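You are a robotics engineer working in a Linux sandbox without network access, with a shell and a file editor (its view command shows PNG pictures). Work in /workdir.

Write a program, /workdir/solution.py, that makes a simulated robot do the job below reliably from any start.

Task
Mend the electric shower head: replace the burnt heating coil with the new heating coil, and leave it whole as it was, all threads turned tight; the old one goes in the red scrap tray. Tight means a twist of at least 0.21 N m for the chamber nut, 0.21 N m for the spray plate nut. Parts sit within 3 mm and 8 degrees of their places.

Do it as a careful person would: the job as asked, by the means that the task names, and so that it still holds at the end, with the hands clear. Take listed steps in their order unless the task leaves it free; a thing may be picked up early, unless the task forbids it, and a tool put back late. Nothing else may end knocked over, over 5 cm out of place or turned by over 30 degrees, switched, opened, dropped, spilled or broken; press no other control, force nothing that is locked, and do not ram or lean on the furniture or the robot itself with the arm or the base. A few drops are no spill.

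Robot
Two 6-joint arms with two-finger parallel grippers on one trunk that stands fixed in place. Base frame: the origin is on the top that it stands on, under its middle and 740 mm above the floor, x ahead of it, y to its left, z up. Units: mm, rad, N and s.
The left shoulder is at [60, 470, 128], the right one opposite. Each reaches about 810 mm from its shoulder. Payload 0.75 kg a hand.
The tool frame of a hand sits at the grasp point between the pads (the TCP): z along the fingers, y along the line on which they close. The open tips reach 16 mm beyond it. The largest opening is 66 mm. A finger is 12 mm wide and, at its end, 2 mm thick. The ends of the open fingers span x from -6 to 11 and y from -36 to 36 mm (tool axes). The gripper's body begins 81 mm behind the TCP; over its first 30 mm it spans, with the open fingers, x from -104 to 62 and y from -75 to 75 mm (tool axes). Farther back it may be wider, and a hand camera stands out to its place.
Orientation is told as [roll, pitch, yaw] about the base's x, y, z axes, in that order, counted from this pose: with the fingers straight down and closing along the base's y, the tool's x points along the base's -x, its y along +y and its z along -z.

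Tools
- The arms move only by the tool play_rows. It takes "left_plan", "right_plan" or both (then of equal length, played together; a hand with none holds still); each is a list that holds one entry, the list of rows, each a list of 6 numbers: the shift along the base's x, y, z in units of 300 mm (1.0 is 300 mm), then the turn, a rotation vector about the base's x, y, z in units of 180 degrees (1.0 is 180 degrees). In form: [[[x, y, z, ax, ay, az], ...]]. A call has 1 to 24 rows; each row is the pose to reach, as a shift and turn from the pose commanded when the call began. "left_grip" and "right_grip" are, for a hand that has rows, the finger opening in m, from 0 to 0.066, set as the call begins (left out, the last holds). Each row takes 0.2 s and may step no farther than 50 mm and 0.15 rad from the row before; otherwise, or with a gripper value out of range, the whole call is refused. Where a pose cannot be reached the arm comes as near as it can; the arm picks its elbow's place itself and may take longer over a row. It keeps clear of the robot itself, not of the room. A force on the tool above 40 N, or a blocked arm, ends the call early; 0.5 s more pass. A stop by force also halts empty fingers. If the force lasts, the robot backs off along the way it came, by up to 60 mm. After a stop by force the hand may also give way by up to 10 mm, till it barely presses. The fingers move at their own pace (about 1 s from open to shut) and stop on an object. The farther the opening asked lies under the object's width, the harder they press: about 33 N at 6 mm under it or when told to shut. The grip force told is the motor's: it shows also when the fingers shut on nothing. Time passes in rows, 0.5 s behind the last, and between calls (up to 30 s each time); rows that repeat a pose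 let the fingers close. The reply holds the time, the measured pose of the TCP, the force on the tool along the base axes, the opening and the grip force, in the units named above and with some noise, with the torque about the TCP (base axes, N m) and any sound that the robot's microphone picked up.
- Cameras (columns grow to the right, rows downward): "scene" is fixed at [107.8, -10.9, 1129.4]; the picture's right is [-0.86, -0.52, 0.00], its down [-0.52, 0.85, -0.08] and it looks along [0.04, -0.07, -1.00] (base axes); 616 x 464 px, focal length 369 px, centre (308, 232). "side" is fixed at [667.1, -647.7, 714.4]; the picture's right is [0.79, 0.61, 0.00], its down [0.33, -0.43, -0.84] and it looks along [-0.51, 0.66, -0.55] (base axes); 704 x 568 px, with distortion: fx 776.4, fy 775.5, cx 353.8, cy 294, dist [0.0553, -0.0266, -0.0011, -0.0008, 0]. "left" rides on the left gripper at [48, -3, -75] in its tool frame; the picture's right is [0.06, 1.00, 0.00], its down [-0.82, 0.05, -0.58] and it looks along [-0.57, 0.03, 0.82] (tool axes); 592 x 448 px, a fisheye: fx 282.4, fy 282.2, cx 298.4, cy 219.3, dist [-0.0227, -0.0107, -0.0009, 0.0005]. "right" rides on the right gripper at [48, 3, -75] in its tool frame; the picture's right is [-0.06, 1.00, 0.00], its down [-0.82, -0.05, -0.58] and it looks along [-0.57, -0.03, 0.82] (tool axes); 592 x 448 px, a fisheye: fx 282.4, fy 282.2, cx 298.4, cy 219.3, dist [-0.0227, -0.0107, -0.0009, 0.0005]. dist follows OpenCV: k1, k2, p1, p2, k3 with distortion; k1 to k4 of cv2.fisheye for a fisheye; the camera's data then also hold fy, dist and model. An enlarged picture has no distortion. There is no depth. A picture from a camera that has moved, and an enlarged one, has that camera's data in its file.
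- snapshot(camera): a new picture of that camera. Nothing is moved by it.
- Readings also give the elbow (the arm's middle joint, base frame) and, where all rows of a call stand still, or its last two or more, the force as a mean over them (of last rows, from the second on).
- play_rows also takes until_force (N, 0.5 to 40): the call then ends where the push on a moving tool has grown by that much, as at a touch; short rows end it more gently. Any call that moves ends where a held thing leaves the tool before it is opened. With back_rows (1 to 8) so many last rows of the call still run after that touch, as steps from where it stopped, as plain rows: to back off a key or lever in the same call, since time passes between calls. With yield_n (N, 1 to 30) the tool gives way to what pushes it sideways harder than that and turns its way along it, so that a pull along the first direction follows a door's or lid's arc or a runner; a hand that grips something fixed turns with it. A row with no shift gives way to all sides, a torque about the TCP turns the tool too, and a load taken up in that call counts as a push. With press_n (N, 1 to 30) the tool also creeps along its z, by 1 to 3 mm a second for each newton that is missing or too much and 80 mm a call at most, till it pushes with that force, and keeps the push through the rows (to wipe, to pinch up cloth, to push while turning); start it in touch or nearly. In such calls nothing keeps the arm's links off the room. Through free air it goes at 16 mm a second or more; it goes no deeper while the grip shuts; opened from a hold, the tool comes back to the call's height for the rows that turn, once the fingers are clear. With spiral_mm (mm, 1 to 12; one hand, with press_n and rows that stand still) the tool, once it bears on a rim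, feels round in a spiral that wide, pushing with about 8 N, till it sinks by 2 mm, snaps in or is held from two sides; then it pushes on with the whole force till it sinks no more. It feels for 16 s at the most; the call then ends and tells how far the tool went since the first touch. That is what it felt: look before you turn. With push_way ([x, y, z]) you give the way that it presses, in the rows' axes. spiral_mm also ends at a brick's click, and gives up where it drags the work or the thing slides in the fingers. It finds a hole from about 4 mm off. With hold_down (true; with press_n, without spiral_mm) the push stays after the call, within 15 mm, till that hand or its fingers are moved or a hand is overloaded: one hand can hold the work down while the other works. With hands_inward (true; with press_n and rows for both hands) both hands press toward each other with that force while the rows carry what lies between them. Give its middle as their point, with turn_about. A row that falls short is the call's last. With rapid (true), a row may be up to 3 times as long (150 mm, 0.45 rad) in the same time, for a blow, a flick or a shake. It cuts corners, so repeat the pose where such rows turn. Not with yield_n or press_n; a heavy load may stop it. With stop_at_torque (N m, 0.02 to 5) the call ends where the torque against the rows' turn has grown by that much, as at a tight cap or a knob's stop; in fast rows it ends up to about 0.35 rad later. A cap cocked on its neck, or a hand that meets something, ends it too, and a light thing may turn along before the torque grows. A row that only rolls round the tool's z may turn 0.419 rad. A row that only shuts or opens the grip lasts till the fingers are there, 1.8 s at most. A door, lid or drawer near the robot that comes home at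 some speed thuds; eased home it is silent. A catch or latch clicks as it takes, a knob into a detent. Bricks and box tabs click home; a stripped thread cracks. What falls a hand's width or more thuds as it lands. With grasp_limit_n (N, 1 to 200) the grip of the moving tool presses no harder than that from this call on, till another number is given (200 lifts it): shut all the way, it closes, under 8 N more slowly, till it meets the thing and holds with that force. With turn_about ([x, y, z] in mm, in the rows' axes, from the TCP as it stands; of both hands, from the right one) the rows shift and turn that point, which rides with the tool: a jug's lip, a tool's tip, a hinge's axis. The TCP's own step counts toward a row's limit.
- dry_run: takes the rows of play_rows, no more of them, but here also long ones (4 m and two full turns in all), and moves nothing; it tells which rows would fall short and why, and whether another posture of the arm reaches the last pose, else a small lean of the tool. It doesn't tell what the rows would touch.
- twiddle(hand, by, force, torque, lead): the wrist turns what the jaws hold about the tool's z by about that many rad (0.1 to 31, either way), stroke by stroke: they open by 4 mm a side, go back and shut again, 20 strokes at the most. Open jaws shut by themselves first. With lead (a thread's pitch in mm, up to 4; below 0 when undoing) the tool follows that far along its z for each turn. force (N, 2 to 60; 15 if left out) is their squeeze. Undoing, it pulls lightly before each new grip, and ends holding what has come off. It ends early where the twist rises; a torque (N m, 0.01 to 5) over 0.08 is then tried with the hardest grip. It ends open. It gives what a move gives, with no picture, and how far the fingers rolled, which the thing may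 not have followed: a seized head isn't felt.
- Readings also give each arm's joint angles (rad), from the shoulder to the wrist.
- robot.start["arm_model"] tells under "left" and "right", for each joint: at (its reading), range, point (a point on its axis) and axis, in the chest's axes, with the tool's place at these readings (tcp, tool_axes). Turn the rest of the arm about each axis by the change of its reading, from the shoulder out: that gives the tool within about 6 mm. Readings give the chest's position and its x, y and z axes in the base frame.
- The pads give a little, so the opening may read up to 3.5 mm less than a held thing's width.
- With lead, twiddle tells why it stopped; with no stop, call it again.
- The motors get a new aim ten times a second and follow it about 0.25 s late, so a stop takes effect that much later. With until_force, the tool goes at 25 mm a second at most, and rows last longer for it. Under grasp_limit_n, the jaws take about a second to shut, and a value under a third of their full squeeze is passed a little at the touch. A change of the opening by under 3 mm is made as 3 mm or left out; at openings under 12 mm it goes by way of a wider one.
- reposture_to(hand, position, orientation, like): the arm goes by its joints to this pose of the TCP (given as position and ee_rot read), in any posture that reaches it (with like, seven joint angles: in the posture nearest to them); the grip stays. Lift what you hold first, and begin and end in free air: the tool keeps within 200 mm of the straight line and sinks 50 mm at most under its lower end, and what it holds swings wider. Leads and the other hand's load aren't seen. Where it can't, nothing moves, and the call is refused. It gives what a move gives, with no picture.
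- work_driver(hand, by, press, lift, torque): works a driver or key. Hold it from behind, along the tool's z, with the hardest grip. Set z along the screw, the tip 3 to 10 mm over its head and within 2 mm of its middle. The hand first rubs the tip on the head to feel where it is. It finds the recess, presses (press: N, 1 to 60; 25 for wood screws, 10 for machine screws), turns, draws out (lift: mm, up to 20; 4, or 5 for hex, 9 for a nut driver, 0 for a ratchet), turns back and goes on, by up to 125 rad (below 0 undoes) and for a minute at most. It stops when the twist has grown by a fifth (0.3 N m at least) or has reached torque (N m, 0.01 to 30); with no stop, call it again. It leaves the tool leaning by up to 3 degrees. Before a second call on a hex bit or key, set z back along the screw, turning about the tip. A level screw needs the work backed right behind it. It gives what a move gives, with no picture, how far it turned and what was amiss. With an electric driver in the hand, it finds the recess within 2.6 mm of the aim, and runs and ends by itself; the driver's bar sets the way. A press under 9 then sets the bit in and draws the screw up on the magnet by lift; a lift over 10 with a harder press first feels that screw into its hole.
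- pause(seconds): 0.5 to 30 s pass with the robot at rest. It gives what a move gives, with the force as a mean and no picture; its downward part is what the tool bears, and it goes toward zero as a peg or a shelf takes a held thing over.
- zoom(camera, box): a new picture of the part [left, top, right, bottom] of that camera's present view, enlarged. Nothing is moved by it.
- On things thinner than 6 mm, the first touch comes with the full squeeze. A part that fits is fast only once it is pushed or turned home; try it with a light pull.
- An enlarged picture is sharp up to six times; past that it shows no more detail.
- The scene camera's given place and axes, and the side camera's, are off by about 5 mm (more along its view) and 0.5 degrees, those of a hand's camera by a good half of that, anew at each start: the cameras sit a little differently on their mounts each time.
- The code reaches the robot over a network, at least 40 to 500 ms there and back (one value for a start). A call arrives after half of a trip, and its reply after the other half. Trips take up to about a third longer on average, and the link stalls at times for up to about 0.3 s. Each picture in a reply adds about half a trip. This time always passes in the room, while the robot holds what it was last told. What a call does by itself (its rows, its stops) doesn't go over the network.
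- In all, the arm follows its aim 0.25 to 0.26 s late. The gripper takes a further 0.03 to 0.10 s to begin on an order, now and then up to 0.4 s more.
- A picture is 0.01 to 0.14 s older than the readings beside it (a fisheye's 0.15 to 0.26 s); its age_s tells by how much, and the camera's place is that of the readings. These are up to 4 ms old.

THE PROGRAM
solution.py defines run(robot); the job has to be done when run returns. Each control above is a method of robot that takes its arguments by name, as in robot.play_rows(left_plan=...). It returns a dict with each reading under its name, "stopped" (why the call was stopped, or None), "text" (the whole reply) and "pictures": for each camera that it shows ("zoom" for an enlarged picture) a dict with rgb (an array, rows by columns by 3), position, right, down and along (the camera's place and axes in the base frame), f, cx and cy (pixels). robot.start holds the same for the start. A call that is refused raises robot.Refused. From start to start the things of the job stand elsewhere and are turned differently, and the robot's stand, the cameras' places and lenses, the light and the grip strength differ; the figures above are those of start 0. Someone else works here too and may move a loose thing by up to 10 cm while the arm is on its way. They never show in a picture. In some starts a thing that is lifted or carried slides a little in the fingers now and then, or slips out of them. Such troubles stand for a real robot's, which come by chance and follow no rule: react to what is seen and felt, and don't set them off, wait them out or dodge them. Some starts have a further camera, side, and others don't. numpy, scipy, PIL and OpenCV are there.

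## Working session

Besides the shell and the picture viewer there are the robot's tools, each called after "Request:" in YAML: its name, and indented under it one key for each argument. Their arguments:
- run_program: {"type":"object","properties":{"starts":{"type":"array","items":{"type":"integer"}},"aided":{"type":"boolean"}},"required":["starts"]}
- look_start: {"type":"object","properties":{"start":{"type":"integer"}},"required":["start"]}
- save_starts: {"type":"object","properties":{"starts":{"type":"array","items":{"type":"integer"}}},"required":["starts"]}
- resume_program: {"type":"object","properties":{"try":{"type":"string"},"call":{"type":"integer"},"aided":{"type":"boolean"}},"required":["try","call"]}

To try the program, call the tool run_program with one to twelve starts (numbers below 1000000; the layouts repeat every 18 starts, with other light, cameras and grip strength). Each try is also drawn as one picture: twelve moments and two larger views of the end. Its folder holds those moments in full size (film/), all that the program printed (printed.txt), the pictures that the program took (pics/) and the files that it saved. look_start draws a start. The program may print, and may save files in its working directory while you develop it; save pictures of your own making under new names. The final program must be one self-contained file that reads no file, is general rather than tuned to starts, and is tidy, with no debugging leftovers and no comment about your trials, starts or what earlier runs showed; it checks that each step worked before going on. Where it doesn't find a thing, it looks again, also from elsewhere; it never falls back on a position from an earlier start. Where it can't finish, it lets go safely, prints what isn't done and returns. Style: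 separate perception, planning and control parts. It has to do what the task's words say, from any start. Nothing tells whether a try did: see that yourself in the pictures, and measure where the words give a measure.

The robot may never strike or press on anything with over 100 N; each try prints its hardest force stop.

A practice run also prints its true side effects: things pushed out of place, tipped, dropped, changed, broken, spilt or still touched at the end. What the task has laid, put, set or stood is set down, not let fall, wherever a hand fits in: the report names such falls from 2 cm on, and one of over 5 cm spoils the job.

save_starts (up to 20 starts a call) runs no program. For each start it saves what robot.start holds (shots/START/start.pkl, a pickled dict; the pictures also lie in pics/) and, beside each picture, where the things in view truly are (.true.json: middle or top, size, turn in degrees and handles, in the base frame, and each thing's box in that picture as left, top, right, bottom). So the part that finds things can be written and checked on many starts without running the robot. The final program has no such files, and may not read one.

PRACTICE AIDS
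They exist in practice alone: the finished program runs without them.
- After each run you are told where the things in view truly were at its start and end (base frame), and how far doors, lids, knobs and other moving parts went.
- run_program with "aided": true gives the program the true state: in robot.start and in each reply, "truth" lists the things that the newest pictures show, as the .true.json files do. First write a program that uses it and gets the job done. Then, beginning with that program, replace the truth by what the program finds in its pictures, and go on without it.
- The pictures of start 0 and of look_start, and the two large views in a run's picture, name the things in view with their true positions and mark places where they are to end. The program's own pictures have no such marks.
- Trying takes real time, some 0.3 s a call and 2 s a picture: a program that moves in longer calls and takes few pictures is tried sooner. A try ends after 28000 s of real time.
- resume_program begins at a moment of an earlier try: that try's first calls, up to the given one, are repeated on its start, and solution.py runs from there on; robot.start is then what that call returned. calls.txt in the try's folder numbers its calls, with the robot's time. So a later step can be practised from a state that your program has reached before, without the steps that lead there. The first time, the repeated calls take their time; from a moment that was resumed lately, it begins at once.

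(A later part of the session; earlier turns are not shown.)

```bash
cd /workdir && ls && ls src exp tools runs && wc -l src/* exp/* tools/* && cat build.sh
```

```text
build.sh
exp
pics
runs
shots
solution.py
src
start0
tools
v
exp:
base.py
common.py
dev.py
e1.py
e10.py
e11.py
e12.py
e13.py
e2.py
e3.py
e4.py
e5.py
e6.py
e7.py
e8.py
e9.py

runs:
002_start2
003_start2
004_start2
004_start5
004_start9
005_start10
005_start12
005_start16
005_start2
005_start5
005_start9
006_start2
007_start2
008_start2
009_start2
010_start2
011_start2
012_start2
013_start2
014_start2
015_start0
015_start1
015_start10
015_start3
015_start4
015_start5
015_start6
015_start7
015_start8
015_start9
016_start2
017_start2
018_start0
018_start2
018_start3
019_start3
020_start3
021_start0
021_start2
021_start3

src:
10_geometry.py
20_holes.py
50_arm.py

tools:
aimat.py
cam.py
kin.py
lib.py
mont.py
plate.py
shots.py
  214 src/10_geometry.py
  113 src/20_holes.py
  210 src/50_arm.py
   42 exp/base.py
   57 exp/common.py
   54 exp/dev.py
   17 exp/e1.py
   14 exp/e10.py
   54 exp/e11.py
   26 exp/e12.py
   17 exp/e13.py
   20 exp/e2.py
   30 exp/e3.py
   23 exp/e4.py
   15 exp/e5.py
   29 exp/e6.py
   20 exp/e7.py
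   24 exp/e8.py
   26 exp/e9.py
   10 tools/aimat.py
   49 tools/cam.py
   26 tools/kin.py
    9 tools/lib.py
   14 tools/mont.py
   40 tools/plate.py
    9 tools/shots.py
 1162 total
#!/bin/bash
# usage: build.sh experiment.py [state.pkl]
cd /workdir; cat src/*.py exp/dev.py exp/common.py "$1" > solution.py
if [ -n "$2" ]; then python3 -c "
import sys,zlib,base64
print('STATE_B64 = %r' % base64.b64encode(zlib.compress(open('$2','rb').read())).decode())" >> solution.py; fi
python3 -c "import ast;ast.parse(open('solution.py').read())"
```

```bash
cd /workdir && cat src/10_geometry.py src/20_holes.py
```

```text
import cv2
import numpy as np
from scipy import ndimage
from scipy.optimize import least_squares
from scipy.spatial import cKDTree

# =============================================================================
# Geometry (mm, rad; base frame unless told otherwise)
# =============================================================================

UP = np.array([0.0, 0.0, 1.0])
FINGERS_DOWN = np.diag([-1.0, 1.0, -1.0])


class Trouble(Exception):
    """A step has failed in a way that its caller has to deal with."""


def norm(v):
    return float(np.linalg.norm(v))


def unit(v):
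    return np.asarray(v, float) / max(norm(v), 1e-12)


def wrap(angle, period=2 * np.pi):
    return (angle + period / 2) % period - period / 2


def at_height(xy, z):
    return np.array([xy[0], xy[1], z], float)


def heading(angle):
    return np.array([np.cos(angle), np.sin(angle), 0.0])


def bearing(v):
    return float(np.arctan2(v[1], v[0]))


def turn(vector):
    """Rotation matrix of a rotation vector."""
    return cv2.Rodrigues(np.array(vector, float))[0]


def turn_vector(matrix):
    """Rotation vector of a rotation matrix."""
    skew = np.array([matrix[2, 1] - matrix[1, 2], matrix[0, 2] - matrix[2, 0], matrix[1, 0] - matrix[0, 1]]) / 2
    angle = np.arctan2(norm(skew), (np.trace(matrix) - 1) / 2)
    return unit(skew) * angle if angle < 3 else cv2.Rodrigues(matrix)[0].ravel()


def turn_onto(a, b):
    """The least rotation that takes direction a to direction b."""
    return turn(unit(np.cross(a, b)) * angle_between(a, b))


def angle_between(a, b):
    return float(np.arctan2(norm(np.cross(a, b)), np.dot(a, b)))


def orthonormal(matrix):
    u, _, v = np.linalg.svd(np.array(matrix, float))
    return u @ v


class Pose:
    """A rigid placement: origin p and axes R (as columns)."""

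    def __init__(self, p, R=np.eye(3)):
        self.p, self.R = np.array(p, float), np.array(R, float)

    def __mul__(self, other):
        return Pose(self.R @ other.p + self.p, self.R @ other.R)

    def inverse(self):
        return Pose(-self.R.T @ self.p, self.R.T)

    def apply(self, points):
        return np.asarray(points) @ self.R.T + self.p

    def shifted(self, shift):
        return Pose(self.p + shift, self.R)

    def towards(self, other, share):
        swing = turn_vector(other.R @ self.R.T)
        return Pose(self.p + share * (other.p - self.p), turn(share * swing) @ self.R)

    @property
    def axis(self):
        return self.R[:, 2]


def tool_axes(yaw, pitch=0.0, roll=0.0):
    """Tool axes: turned by yaw from fingers-down, fingers raised forward by pitch, rolled about them."""
    return turn(UP * yaw) @ turn([0, -pitch, 0]) @ FINGERS_DOWN @ turn(UP * roll)


class Kinematics:
    """The joint chain of one arm, as its motors read it."""

    JOINTS = [0, 1, 3, 4, 5, 6]

    def __init__(self, model, chest):
        self.zero = np.array(model["at"])[self.JOINTS]
        self.points = np.array(model["point"])[self.JOINTS] + chest
        self.axes = np.array([unit(a) for a in np.array(model["axis"])[self.JOINTS]])
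        self.limits = np.array(model["range"])[self.JOINTS]
        self.home = Pose(np.array(model["tcp"]) + chest, orthonormal(model["tool_axes"]).T)

    def chain(self, q):
        """The tool's pose, and each joint's point and axis."""
        R, t = np.eye(3), np.zeros(3)
        points, axes = np.empty((6, 3)), np.empty((6, 3))
        for i in range(6):
            points[i], axes[i] = R @ self.points[i] + t, R @ self.axes[i]
            R = R @ turn(self.axes[i] * (q[i] - self.zero[i]))
            t = points[i] - R @ self.points[i]
        return Pose(t, R) * self.home, points, axes

    def forward(self, q):
        return self.chain(q)[0]

    def jacobian(self, q):
        pose, points, axes = self.chain(q)
        return pose, np.vstack([np.cross(axes, pose.p - points).T, axes.T])

    def inverse(self, goal, seed):
        """Joint angles near the seed that give the pose, or None."""
        q = np.array(seed, float)
        weights = np.array([1, 1, 1, 300, 300, 300.0])
        for _ in range(60):
            pose, jacobian = self.jacobian(q)
            error = np.r_[goal.p - pose.p, turn_vector(goal.R @ pose.R.T)] * weights
            if np.abs(error).max() < 1e-3:
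                return q
            jacobian = jacobian * weights[:, None]
            step = np.linalg.solve(jacobian.T @ jacobian + np.eye(6), jacobian.T @ error)
            q += step / max(1.0, np.abs(step).max() / 0.4)
            q[2] = max(q[2], 0.2)
        return None

    def allows(self, q, margin=0.06):
        """Whether the joints are within their ranges and the elbow is clearly bent."""
        return (q is not None and q[2] > 0.25 + margin
                and bool(np.all((q > self.limits[:, 0] + margin) & (q < self.limits[:, 1] - margin))))


class View:
    """A picture with its lens and the camera's pose (x right, y down, z along the view)."""

    def __init__(self, picture):
        self.rgb = np.ascontiguousarray(picture["rgb"], np.uint8)
        self.pose = Pose(picture["position"], orthonormal([picture["right"], picture["down"], picture["along"]]).T)
        self.focal = np.array([picture["f"], picture.get("fy", picture["f"])], float)
        self.centre = np.array([picture["cx"], picture["cy"]], float) - 0.5
        self.model = picture.get("model")
        self.dist = np.array(picture.get("dist", []), float)
        self.size = np.array(self.rgb.shape[1::-1])
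        self.tool = None  # for a hand's camera: the tool's true pose

    def _fisheye_gain(self, theta):
        return 1 + sum(k * theta ** (2 * i + 2) for i, k in enumerate(self.dist))

    def project_local(self, points):
        points = np.asarray(points, float)
        if self.model == "fisheye":
            radius = np.hypot(points[..., :1], points[..., 1:2]) + 1e-12
            theta = np.arctan2(radius, points[..., 2:])
            flat = points[..., :2] * theta * self._fisheye_gain(np.minimum(theta, 1.4)) / radius
        else:
            flat = points[..., :2] / np.maximum(points[..., 2:], 1e-3)
            if self.dist.size:
                square = np.minimum((flat ** 2).sum(-1, keepdims=True), 1.0)
                flat = flat * (1 + self.dist[0] * square + self.dist[1] * square ** 2)
        return flat * self.focal + self.centre

    def project(self, points):
        return self.project_local((np.asarray(points, float) - self.pose.p) @ self.pose.R)

    def rays(self, pixels):
        flat = (np.asarray(pixels, float) - self.centre) / self.focal
        radius = np.linalg.norm(flat, axis=-1, keepdims=True) + 1e-12
        if self.model == "fisheye":
            theta = radius
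            for _ in range(6):
                theta = radius / self._fisheye_gain(theta)
        else:
            gain = 1 + self.dist[0] * radius ** 2 + self.dist[1] * radius ** 4 if self.dist.size else 1
            theta = np.arctan(radius / gain)
        return np.concatenate([flat * np.sin(theta) / radius, np.cos(theta)], -1) @ self.pose.R.T

    def on_level(self, pixels, z):
        """Where the pixels' rays meet the level plane at height z."""
        rays = self.rays(pixels)
        return self.pose.p + rays * (z - self.pose.p[2]) / np.minimum(rays[..., 2:], -1e-3)

    def shows(self, pixels, margin=2):
        return np.all((pixels >= margin) & (pixels <= self.size - 1 - margin), axis=-1)

    def scale_at(self, point):
        """Pixels per mm at a point."""
        ray = np.asarray(point) - self.pose.p
        across = unit(np.cross(ray, self.pose.R[:, 1]))
        return norm(self.project(point + across) - self.project(point))

    def box_round(self, centre, radius):
        """The part of the picture that holds a ball, as zoom takes it."""
        pixel, half = self.project(centre), radius * self.scale_at(centre)
        low = np.clip(pixel - half, 0, self.size - 20)
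        high = np.clip(pixel + half, low + 19, self.size - 1)
        return [float(v) for v in (*low, *high)]


# =============================================================================
# Perception: the spray plate's holes, and the arms' calibration on them
# =============================================================================

PLATE_TOP = 105.0
HOLE_RINGS = np.array([27.05, 35.33, 43.65])
HOLES = np.array([radius * heading(2 * np.pi * k / count)
                  for radius, count in zip(HOLE_RINGS, (20, 28, 36)) for k in range(count)])


def find_dark_dots(view, size):
    """Centres of dark dots, under size pixels wide, on a light ground."""
    grey = cv2.cvtColor(view.rgb, cv2.COLOR_RGB2GRAY)
    size = int(size) | 1
    ground = cv2.morphologyEx(grey, cv2.MORPH_CLOSE, cv2.getStructuringElement(cv2.MORPH_ELLIPSE, (size, size)))
    depth = 1 - grey / np.maximum(ground, 1.0)
    count, labels, stats, _ = cv2.connectedComponentsWithStats(((depth > 0.14) & (ground > 90)).astype(np.uint8))
    kept = [i for i in range(1, count) if max(stats[i, 2:4]) < size]
    if not kept:
        return np.empty((0, 2))
    weights = np.maximum(depth - 0.05, 0)
    return np.array(ndimage.center_of_mass(weights, ndimage.grey_dilation(labels, 3), kept))[:, ::-1]


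def find_plate_holes(view, guess, reach):
    """The plate's face near a guessed pose: its pose, and the holes matched (model points, pixels); or None."""
    dots = find_dark_dots(view, max(7, 4.5 * view.scale_at(guess.p)))
    rays = view.rays(dots)

    def on_face(face):
        along = np.dot(face.p - view.pose.p, face.axis) / (rays @ face.axis)
        return face.inverse().apply(view.pose.p + rays * along[:, None])[:, :2]

    def ring_error(radii):
        return radii - HOLE_RINGS[np.abs(radii[..., None] - HOLE_RINGS).argmin(-1)]

    def varied(face, x):
        return Pose(face.p + x[:3], turn(x[3:]) @ face.R)

    near = np.linalg.norm(on_face(guess), axis=1) < reach + 50
    dots, rays = dots[near], rays[near]
    if len(dots) < 30:
        return None
    steps = np.arange(-reach, reach + 1, 1.5)
    centres = np.stack(np.meshgrid(steps, steps), -1).reshape(-1, 2)
    radii = np.linalg.norm(on_face(guess)[None] - centres[:, None], axis=2)
    votes = [(np.exp(-ring_error(radii / scale) ** 2 / 2).sum(1), scale) for scale in np.arange(0.88, 1.13, 0.03)]
    score, scale = max(votes, key=lambda vote: vote[0].max())
    centre = guess.apply(np.r_[centres[score.argmax()], 0])
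    face = Pose(view.pose.p + (centre - view.pose.p) / scale, guess.R)
    units = [1, 1, 1, 0.01, 0.01, 0.01]
    for softness in (1.0, 0.3):
        fit = least_squares(lambda x: np.r_[ring_error(np.linalg.norm(on_face(varied(face, x)), axis=1)), x[3:]],
                            np.zeros(6), loss="cauchy", f_scale=softness, x_scale=units, max_nfev=25)
        face = varied(face, fit.x)
    tree, flat = cKDTree(HOLES[:, :2]), on_face(face)
    spin = min(np.radians(np.arange(-45, 45, 0.5)),
               key=lambda a: np.minimum(tree.query(flat @ turn(UP * a)[:2, :2])[0], 2).sum())
    face = Pose(face.p, face.R @ turn(UP * spin))
    for tolerance in (1.5, 0.7):
        miss, index = tree.query(on_face(face))
        good = miss < tolerance
        if good.sum() < 30:
            return None
        points, pixels = HOLES[index[good]], dots[good]
        fit = least_squares(lambda x: (view.project(varied(face, x).apply(points)) - pixels).ravel(),
                            np.zeros(6), loss="soft_l1", f_scale=0.3, x_scale=units, max_nfev=25)
        face = varied(face, fit.x)
    return face, points, pixels


class Calibration:
    """How an arm truly stands: joint offsets, shift of its foot, and its camera's seat on the hand."""

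    SPREAD = np.r_[0.03, 0.008, 0.008, 0.05, 0.05, 0.04, [2.5] * 3, [0.006] * 3, [3.0] * 3]

    def __init__(self, kinematics, mount):
        self.kinematics, self.told_mount = kinematics, mount
        self.errors = np.zeros(15)
        self.sightings = []

    @property
    def mount(self):
        return Pose(self.told_mount.p + self.errors[12:], turn(self.errors[9:12]) @ self.told_mount.R)

    def tool(self, q):
        """The tool's true pose at these readings."""
        return self.kinematics.forward(q + self.errors[:6]).shifted(self.errors[6:9])

    def joints(self, tool, seed):
        """The readings at which the tool truly has this pose, or None."""
        q = self.kinematics.inverse(tool.shifted(-self.errors[6:9]), seed + self.errors[:6])
        return None if q is None else q - self.errors[:6]

    def refit(self, plate, plate_spread):
        """Fit the errors to all sightings of the level plate; gives its pose and the worst view's misfit."""
        yaw = bearing(plate.R[:, 0])

        def face_of(x):
            return Pose(plate.p + np.r_[x[15:17], 0], turn(UP * (yaw + x[17])))

        def misfits(x):
            self.errors = x[:15]
            for q, view, points, pixels in self.sightings:
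                local = ((self.tool(q) * self.mount).inverse() * face_of(x)).apply(points)
                yield (view.project_local(local) - pixels).ravel() * norm(local.mean(0)) / view.focal[0]

        spread = np.r_[self.SPREAD, plate_spread, plate_spread, 0.3]
        fit = least_squares(lambda x: np.concatenate([0.5 * x / spread, *misfits(x)]),
                            np.r_[self.errors, 0, 0, 0], x_scale=spread, max_nfev=15)
        return face_of(fit.x), max(float(np.sqrt(np.mean(m ** 2))) for m in misfits(fit.x))
```

```bash
cd /workdir && cat src/50_arm.py exp/dev.py exp/common.py
```

```text
# =============================================================================
# Control: one arm
# =============================================================================

OPEN = 66.0
LATTICE = np.mgrid[-1:1:13j, -1:1:13j, -1:1:13j].reshape(3, -1).T


class Arm:
    """Moves a hand to true poses, allowing for the calibration and for the joints' friction."""

    # Reading less aim of each joint after it has moved forward, and backward; refined as the arm works.
    SLACK = np.array([[-3, 0, -1, -3, -10, -3], [3, 26, 23, 5, 2, 3]]) / 1000
    FIRST_TRAIL = np.array([-3, 4, 11, -3, -10, -3]) / 1000
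    STIFFNESS = 175e3  # of shoulder and elbow, N mm / rad

    def __init__(self, robot, side):
        start = robot.start
        self.robot, self.side = robot, side
        self.kinematics = Kinematics(start["arm_model"][side], np.array(start["chest position"]))
        self.shoulder = self.kinematics.points[1]
        self.slack = self.SLACK.copy()
        self._read(start)
        self.ways = np.zeros(6)
        self.aim = self._joints_at(Pose(self.kinematics.forward(self.q - self.FIRST_TRAIL).p, FINGERS_DOWN), self.q)
        told = self.kinematics.home.inverse() * View(start["pictures"][side]).pose
        self.calibration = Calibration(self.kinematics, told)

    def _read(self, reply):
        roll, pitch, yaw = reply[self.side + "_ee_rot"]
        told = Pose(reply[self.side + "_position"],
                    turn([0, 0, yaw]) @ turn([0, pitch, 0]) @ turn([roll, 0, 0]) @ FINGERS_DOWN)
        angles = np.array(reply[self.side + "_joint angles"])[Kinematics.JOINTS]
        self.q = self._joints_at(told, angles)
        self.width = reply[self.side + "_width"]
        self.twist = float(np.dot(reply[self.side + "_ft_torque"], told.axis))
        self.reply = reply

    def _joints_at(self, told, seed):
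        q = self.kinematics.inverse(told, seed)
        return q if q is not None and np.abs(q - seed).max() < 0.08 else seed

    @property
    def pose(self):
        return self.calibration.tool(self.q)

    def facing(self, point):
        """The yaw at which the hand faces away from its shoulder."""
        return bearing(np.asarray(point)[:2] - self.shoulder[:2])

    # --- pictures

    def look(self, box=None):
        """A picture of the hand's camera, or of a part of it enlarged, with the camera's true pose."""
        if box is None:
            view = View(self.robot.snapshot(camera=self.side)["pictures"][self.side])
        else:
            view = View(self.robot.zoom(camera=self.side, box=box)["pictures"]["zoom"])
        self.q = view.q = self._joints_at(view.pose * self.calibration.told_mount.inverse(), self.q)
        view.tool = self.pose
        view.pose = view.tool * self.calibration.mount
        return view

    # --- rows

    def play(self, aims, grip=None, **options):
        """Play joint aims as rows; tells whether all of them ran."""
        for first in range(0, len(aims), 24):
            origin, rows = self.kinematics.forward(self.aim), []
            for aim in aims[first:first + 24]:
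                pose = self.kinematics.forward(aim)
                rows.append([*map(float, (pose.p - origin.p) / 300),
                             *map(float, turn_vector(pose.R @ origin.R.T) / np.pi)])
            options[self.side + "_plan"] = [rows]
            if grip is not None:
                options[self.side + "_grip"] = float(np.clip(grip, 0, OPEN)) / 1000
            self._read(self.robot.play_rows(**options))
            self.aim = aim
            if self.reply["stopped"] or "out of reach" in self.reply["text"]:
                self.aim = self.q - self.slack.mean(0)
                return False
        return True

    def reposture(self, q):
        """Go by the joints to these aims; afterwards the command is known exactly."""
        pose = self.kinematics.forward(q)
        R = pose.R @ FINGERS_DOWN
        angles = [np.arctan2(R[2, 1], R[2, 2]), -np.arcsin(R[2, 0]), np.arctan2(R[1, 0], R[0, 0])]
        self._read(self.robot.reposture_to(hand=self.side, position=[float(v) for v in pose.p],
                                           orientation=[float(v) for v in angles],
                                           like=[float(v) for v in np.insert(q, 2, 0)]))
        self.aim = np.array(q)

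    def _learn_slack(self, ways):
        """Take in how far the joints trail after they were driven forward (1), backward (-1) or not (0)."""
        trail = self.q - self.aim
        error = trail - np.where(ways == 0, np.clip(trail, *self.slack), np.where(ways > 0, *self.slack))
        error = np.clip(error, -0.012, 0.012)
        usual = self.SLACK[1] - self.SLACK[0]
        width = self.slack[1] - self.slack[0]
        widening = np.clip(width - 0.4 * error * ways * (ways == -self.ways), 0.5 * usual, 1.6 * usual) - width
        self.slack += error + widening * np.array([np.minimum(ways, 0), np.maximum(ways, 0)])
        self.ways = np.where(ways == 0, self.ways, ways)

    # --- moves

    def path(self, poses, pace, start=None):
        """Joint readings along straight lines through the poses, pace mm apart; None if out of reach."""
        q = self.q if start is None else start
        origin, path = self.calibration.tool(q), [q]
        for goal in poses:
            swing = norm(turn_vector(goal.R @ origin.R.T))
            count = int(np.ceil(max(norm(goal.p - origin.p) / pace, swing / min(0.11, pace / 80), 1)))
            for k in range(1, count + 1):
                q = self.calibration.joints(origin.towards(goal, k / count), q)
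                if not self.kinematics.allows(q, 0.02 if k == count else -0.04) or np.abs(q - path[-1]).max() > 0.6:
                    return None
                path.append(q)
            origin = goal
        return path

    def follow(self, path, grip=None, touching=False, **options):
        """Run along joint readings, each joint's aim leading it by its slack."""
        trail, aims = path[0] - self.aim, []
        for before, after in zip(path, path[1:]):
            trail = np.clip(trail - 6 * (after - before), *self.slack)
            aims.append(after - trail)
        done = self.play(aims + aims[-1:], grip, **options)
        if done and not touching:
            ways = (trail <= self.slack[0]) * 1 - (trail >= self.slack[1])
            self._learn_slack(np.where(np.abs(path[-1] - path[max(-4, -len(path))]) > 0.006, ways, 0))
        return done

    def move(self, *poses, pace=25.0, **options):
        """Go along straight lines through the poses; tells whether nothing cut the move short."""
        path = self.path(poses, pace)
        if path is None:
            raise Trouble(f"the {self.side} hand can't reach {poses[-1].p.round()}")
        return self.follow(path, **options)

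    def settle(self, goal, across=0.5, height=1.0, tilt=0.02, tries=6, point=np.zeros(3)):
        """Correct the pose until a point of the tool frame is where the goal has it."""
        for attempt in range(tries + 1):
            miss = goal.apply(point) - self.pose.apply(point)
            lean = angle_between(self.pose.axis, goal.axis)
            if norm(miss[:2]) < across and abs(miss[2]) < height and lean < tilt:
                return True
            if attempt == tries:
                return False
            if norm(miss) > 8 or lean > tilt:
                self.move(goal, pace=8)
            else:
                self.nudge(goal, point, across / height)

    def nudge(self, goal, point=np.zeros(3), height_weight=0.5, touching=False, **options):
        """A small, exact step. The aim is only shifted, never turned: the arm takes turns inexactly."""
        pose, jacobian = self.kinematics.jacobian(self.q + self.calibration.errors[:6])
        levers = jacobian[:3] + np.cross(jacobian[3:].T, pose.R @ point).T
        per_shift = np.linalg.inv(jacobian)[:, :3]
        miss = goal.apply(point) - self.pose.apply(point)
        lean = turn_vector(turn_onto(pose.axis, goal.axis))
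        across_tool = np.eye(3) - np.outer(pose.axis, pose.axis)

        def steps_of(shifts):
            aims = self.aim + shifts @ per_shift.T
            return np.clip(self.q, aims + self.slack[0], aims + self.slack[1]) - self.q

        shift = miss
        for spread in (9.0, 3.0, 1.0, 0.3):
            shifts = shift + spread * LATTICE
            steps = steps_of(shifts)
            cost = ((((steps @ levers.T - miss) * [1, 1, height_weight]) ** 2).sum(1)
                    + (((steps @ jacobian[3:].T @ across_tool - lean) * 30) ** 2).sum(1) + 2e-4 * (shifts ** 2).sum(1))
            shift = shifts[cost.argmin()]
        aim = self._joints_at(self.kinematics.forward(self.aim).shifted(shift), self.aim + per_shift @ shift)
        before = self.q
        done = self.play([aim, aim], **options)
        if done and not touching:
            expected = np.clip(before, aim + self.slack[0], aim + self.slack[1]) - before
            moved = self.q - before
            self._learn_slack(np.where((np.abs(moved) > 0.002) & (moved * expected >= 0), np.sign(moved), 0))
        return done

    def roll(self, to, step=0.4, hold=0, **options):
        """Turn the last joint alone to an aim."""
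        count = max(1, int(np.ceil(abs(to - self.aim[5]) / step)))
        angles = [*np.linspace(self.aim[5], to, count + 1)[1:], *[to] * hold]
        return self.play([np.r_[self.aim[:5], angle] for angle in angles], **options)

    def bear_down(self, force):
        """Press straight down with about this force on what the hand holds or touches."""
        levers = -self.kinematics.jacobian(self.q)[1][2, 1:3]
        aim = self.aim.copy()
        aim[1:3] = self.q[1:3] - self.slack.mean(0)[1:3] + levers * force / self.STIFFNESS
        return self.play([self.aim + (aim - self.aim) * share for share in (0.3, 0.6, 1, 1)])

    def grip(self, opening, force=None):
        """Set the fingers' opening with the hand at rest."""
        options = {} if force is None else {"grasp_limit_n": float(force)}
        self.play([self.aim], opening, **options)
        for _ in range(4):
            before = self.width
            if abs(before - opening) < 1.5:
                break
            self.play([self.aim] * 2)
            if abs(self.width - before) < 0.3:
                break
        return self.width


# ---- development logging
import pickle as _pk, time as _time, traceback as _tb, os as _os, io as _io, base64 as _b64, zlib as _zl
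np.set_printoptions(suppress=True, precision=2, linewidth=220)
STATE_B64 = None
class _Rec:
    def __init__(s, robot):
        s._r = robot; s.start = robot.start; s.Refused = robot.Refused; s.log = []; s.n = 0; s.f = open('trace.txt', 'w'); s.truth = {}; s.t = robot.start.get('time_s', 0)
        s._truth(robot.start)
    def _truth(s, r):
        for t in r.get('truth') or []: s.truth[t['name']] = dict(t, n=s.n)
    def say(s, *a):
        print(f'[{s.n} {s.t:.0f}s]', *[round(x, 3) if isinstance(x, float) else x for x in a], file=s.f, flush=True)
    def __getattr__(s, name):
        if name.startswith('__'): raise AttributeError(name)
        def f(**kw):
            try:
                r = getattr(s._r, name)(**kw)
            except s.Refused as e:
                s.say('  <%s> REFUSED' % name, str(e)[:300]); raise
            s.n += 1; s._truth(r); s.t = r.get('time_s', s.t)
            pics = {k: {a: b for a, b in p.items() if a != 'rgb'} for k, p in r.get('pictures', {}).items()}
            s.log.append((s.n, name, kw, {**{k: v for k, v in r.items() if k != 'pictures'}, 'pictures': pics}))
            x = [l for l in r['text'].split('\n') if l and not l.startswith(('left_', 'right_', 'chest', 'time_s', 'left joints', 'right joints', 'taken')) and 'it has an f' not in l]
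            if x or r['stopped']: s.say('  <%s>' % name, r['stopped'] or '', x)
            return r
        return f
    def dump(s):
        _pk.dump(dict(log=s.log, start={k: v for k, v in s.start.items() if k != 'pictures'}), open('log.pkl', 'wb'))
class _P(_pk.Pickler):
    def persistent_id(s, o):
        if o is REC: return 'REC'
        if isinstance(o, type) and globals().get(o.__name__) is o and o.__module__ == Pose.__module__: return 'cls:' + o.__name__
        if isinstance(o, np.ndarray) and o.size > 150000: return 'none'
class _U(_pk.Unpickler):
    def persistent_load(s, i):
        return REC if i == 'REC' else None if i == 'none' else globals()[i[4:]]
def stash(label, obj):
    with open(f'state_{REC.n:04d}_{label}.pkl', 'wb') as f: _P(f).dump((REC.n, REC.truth, obj))
    say('== stash', label)
def restore():
    REC.n, truth, obj = _U(_io.BytesIO(_zl.decompress(_b64.b64decode(STATE_B64)))).load()
    REC.truth = {**truth, **REC.truth}
    return obj
def run(robot):
    global say, REC
    REC = _Rec(robot); say = REC.say
    try:
        experiment(REC)
    except Exception:
        say(_tb.format_exc()); print(_tb.format_exc()[-600:])
    finally:
        REC.dump()


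def park(arm):
    p=arm.pose.p; f=arm.facing(p)
    arm.move(Pose(at_height(arm.shoulder+280*heading(f),330),tool_axes(f/2)),pace=35)
    arm.move(Pose(at_height(arm.shoulder+250*heading(0),330),tool_axes(0)),pace=35)
def survey(arm, plate, spread):
    """calibration views"""
    cal=arm.calibration
    sg=1 if arm.side=='left' else -1
    for back, z, yaw, pitch, lean in [(20,190,0,0,0),(0,170,2.2,0,0),(0,170,-2.2,0,0),(0,175,0,0.3,0),(20,175,0,-0.2,0),(0,175,0,0,0.3),(0,175,0,0,-0.2)]:
        f=arm.facing(plate.p)
        far=max(0,norm(plate.p[:2]-arm.shoulder[:2])-back-500)
        p=at_height(plate.p-(back+far)*heading(f),z)
        R=turn(heading(f)*lean*-sg)@tool_axes(arm.facing(p),pitch)
        if abs(arm.aim[5])>1: arm.roll(0)
        if not yaw or abs(arm.pose.p[2]-z)>8: 
            if not cal.sightings: arm.move(Pose(at_height(p,260),R),pace=35)
            arm.move(Pose(p,R))
        if yaw: arm.roll(yaw)
        arm.play([arm.aim])
        view=arm.look()
        found=find_plate_holes(view,plate,30)
        if not found: say('no holes'); continue
        face,points,pixels=found
        cal.sightings.append((view.q,view,points,pixels))
        plate,worst=cal.refit(plate,spread)
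        say(len(points),face.p,plate.p,'%.2f'%worst,np.degrees(cal.errors[:6]),cal.errors[6:9],np.degrees(cal.errors[9:12]),cal.errors[12:])
    return plate
def goto(arm,goal,pace=25,**kw):
    arm.move(goal,pace=pace); n=REC.n; e0=arm.pose.p-goal.p
    ok=arm.settle(goal,**kw)
    say('goto',goal.p,'first',e0,'then',arm.pose.p-goal.p,'tilt %.2f'%np.degrees(angle_between(arm.pose.axis,goal.axis)),ok,REC.n-n,'slack',(arm.slack*1000).round().ravel())
def tr(*names):
    for n,t in REC.truth.items():
        if any(k in n for k in names): say('   truth',n,t.get('centre'),t.get('yaw'),t.get('tilt'),t['size'],t.get('foot_top_z'))
def rd(arm):
    r=arm.reply; s=arm.side
    return (arm.pose.p, 'w',arm.width,'F',np.array(r.get(s+'_mean force') or r[s+'_force']),'T',np.array(r[s+'_ft_torque']),'q6 %.3f'%arm.q[5], 'lean %.2f'%np.degrees(angle_between(arm.pose.axis,-UP)))
def t1(name):
    t=REC.truth.get(name); return t and (t.get('centre'),t.get('yaw'),t.get('tilt'),t.get('foot_top_z'),REC.n-t.get('n',0))
def tall():
    for n,t in REC.truth.items():
        if REC.n-t.get('n',0)<3 and not any(k in n for k in('leaflet','tray','board')): say('   truth',n,{k:v for k,v in t.items() if k not in('name','n','box')})
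def photos(arm,c,r=60,heights=(75,),zoom=True):
    for back,dz,pitch in [(0,heights[0],0),(70,heights[0]-10,0.25),(-45,heights[0]+15,0)]:
        f=arm.facing(c); p=c-back*heading(f)+UP*dz
        arm.move(Pose(p,tool_axes(f,pitch))); arm.play([arm.aim]); v=arm.look()
        if zoom: arm.look(v.box_round(c,r))
        say('photo',c,back)
def carry(arm,goal,top):
    p=arm.pose
    arm.move(Pose(at_height(p.p,top),p.R),pace=8)
    arm.move(Pose(at_height(goal.p,top),goal.R),pace=25)
    arm.move(goal.shifted(UP*10),pace=15)
    arm.settle(goal.shifted(UP*10),across=1,height=2,tries=2)
    arm.move(goal,pace=4)
```

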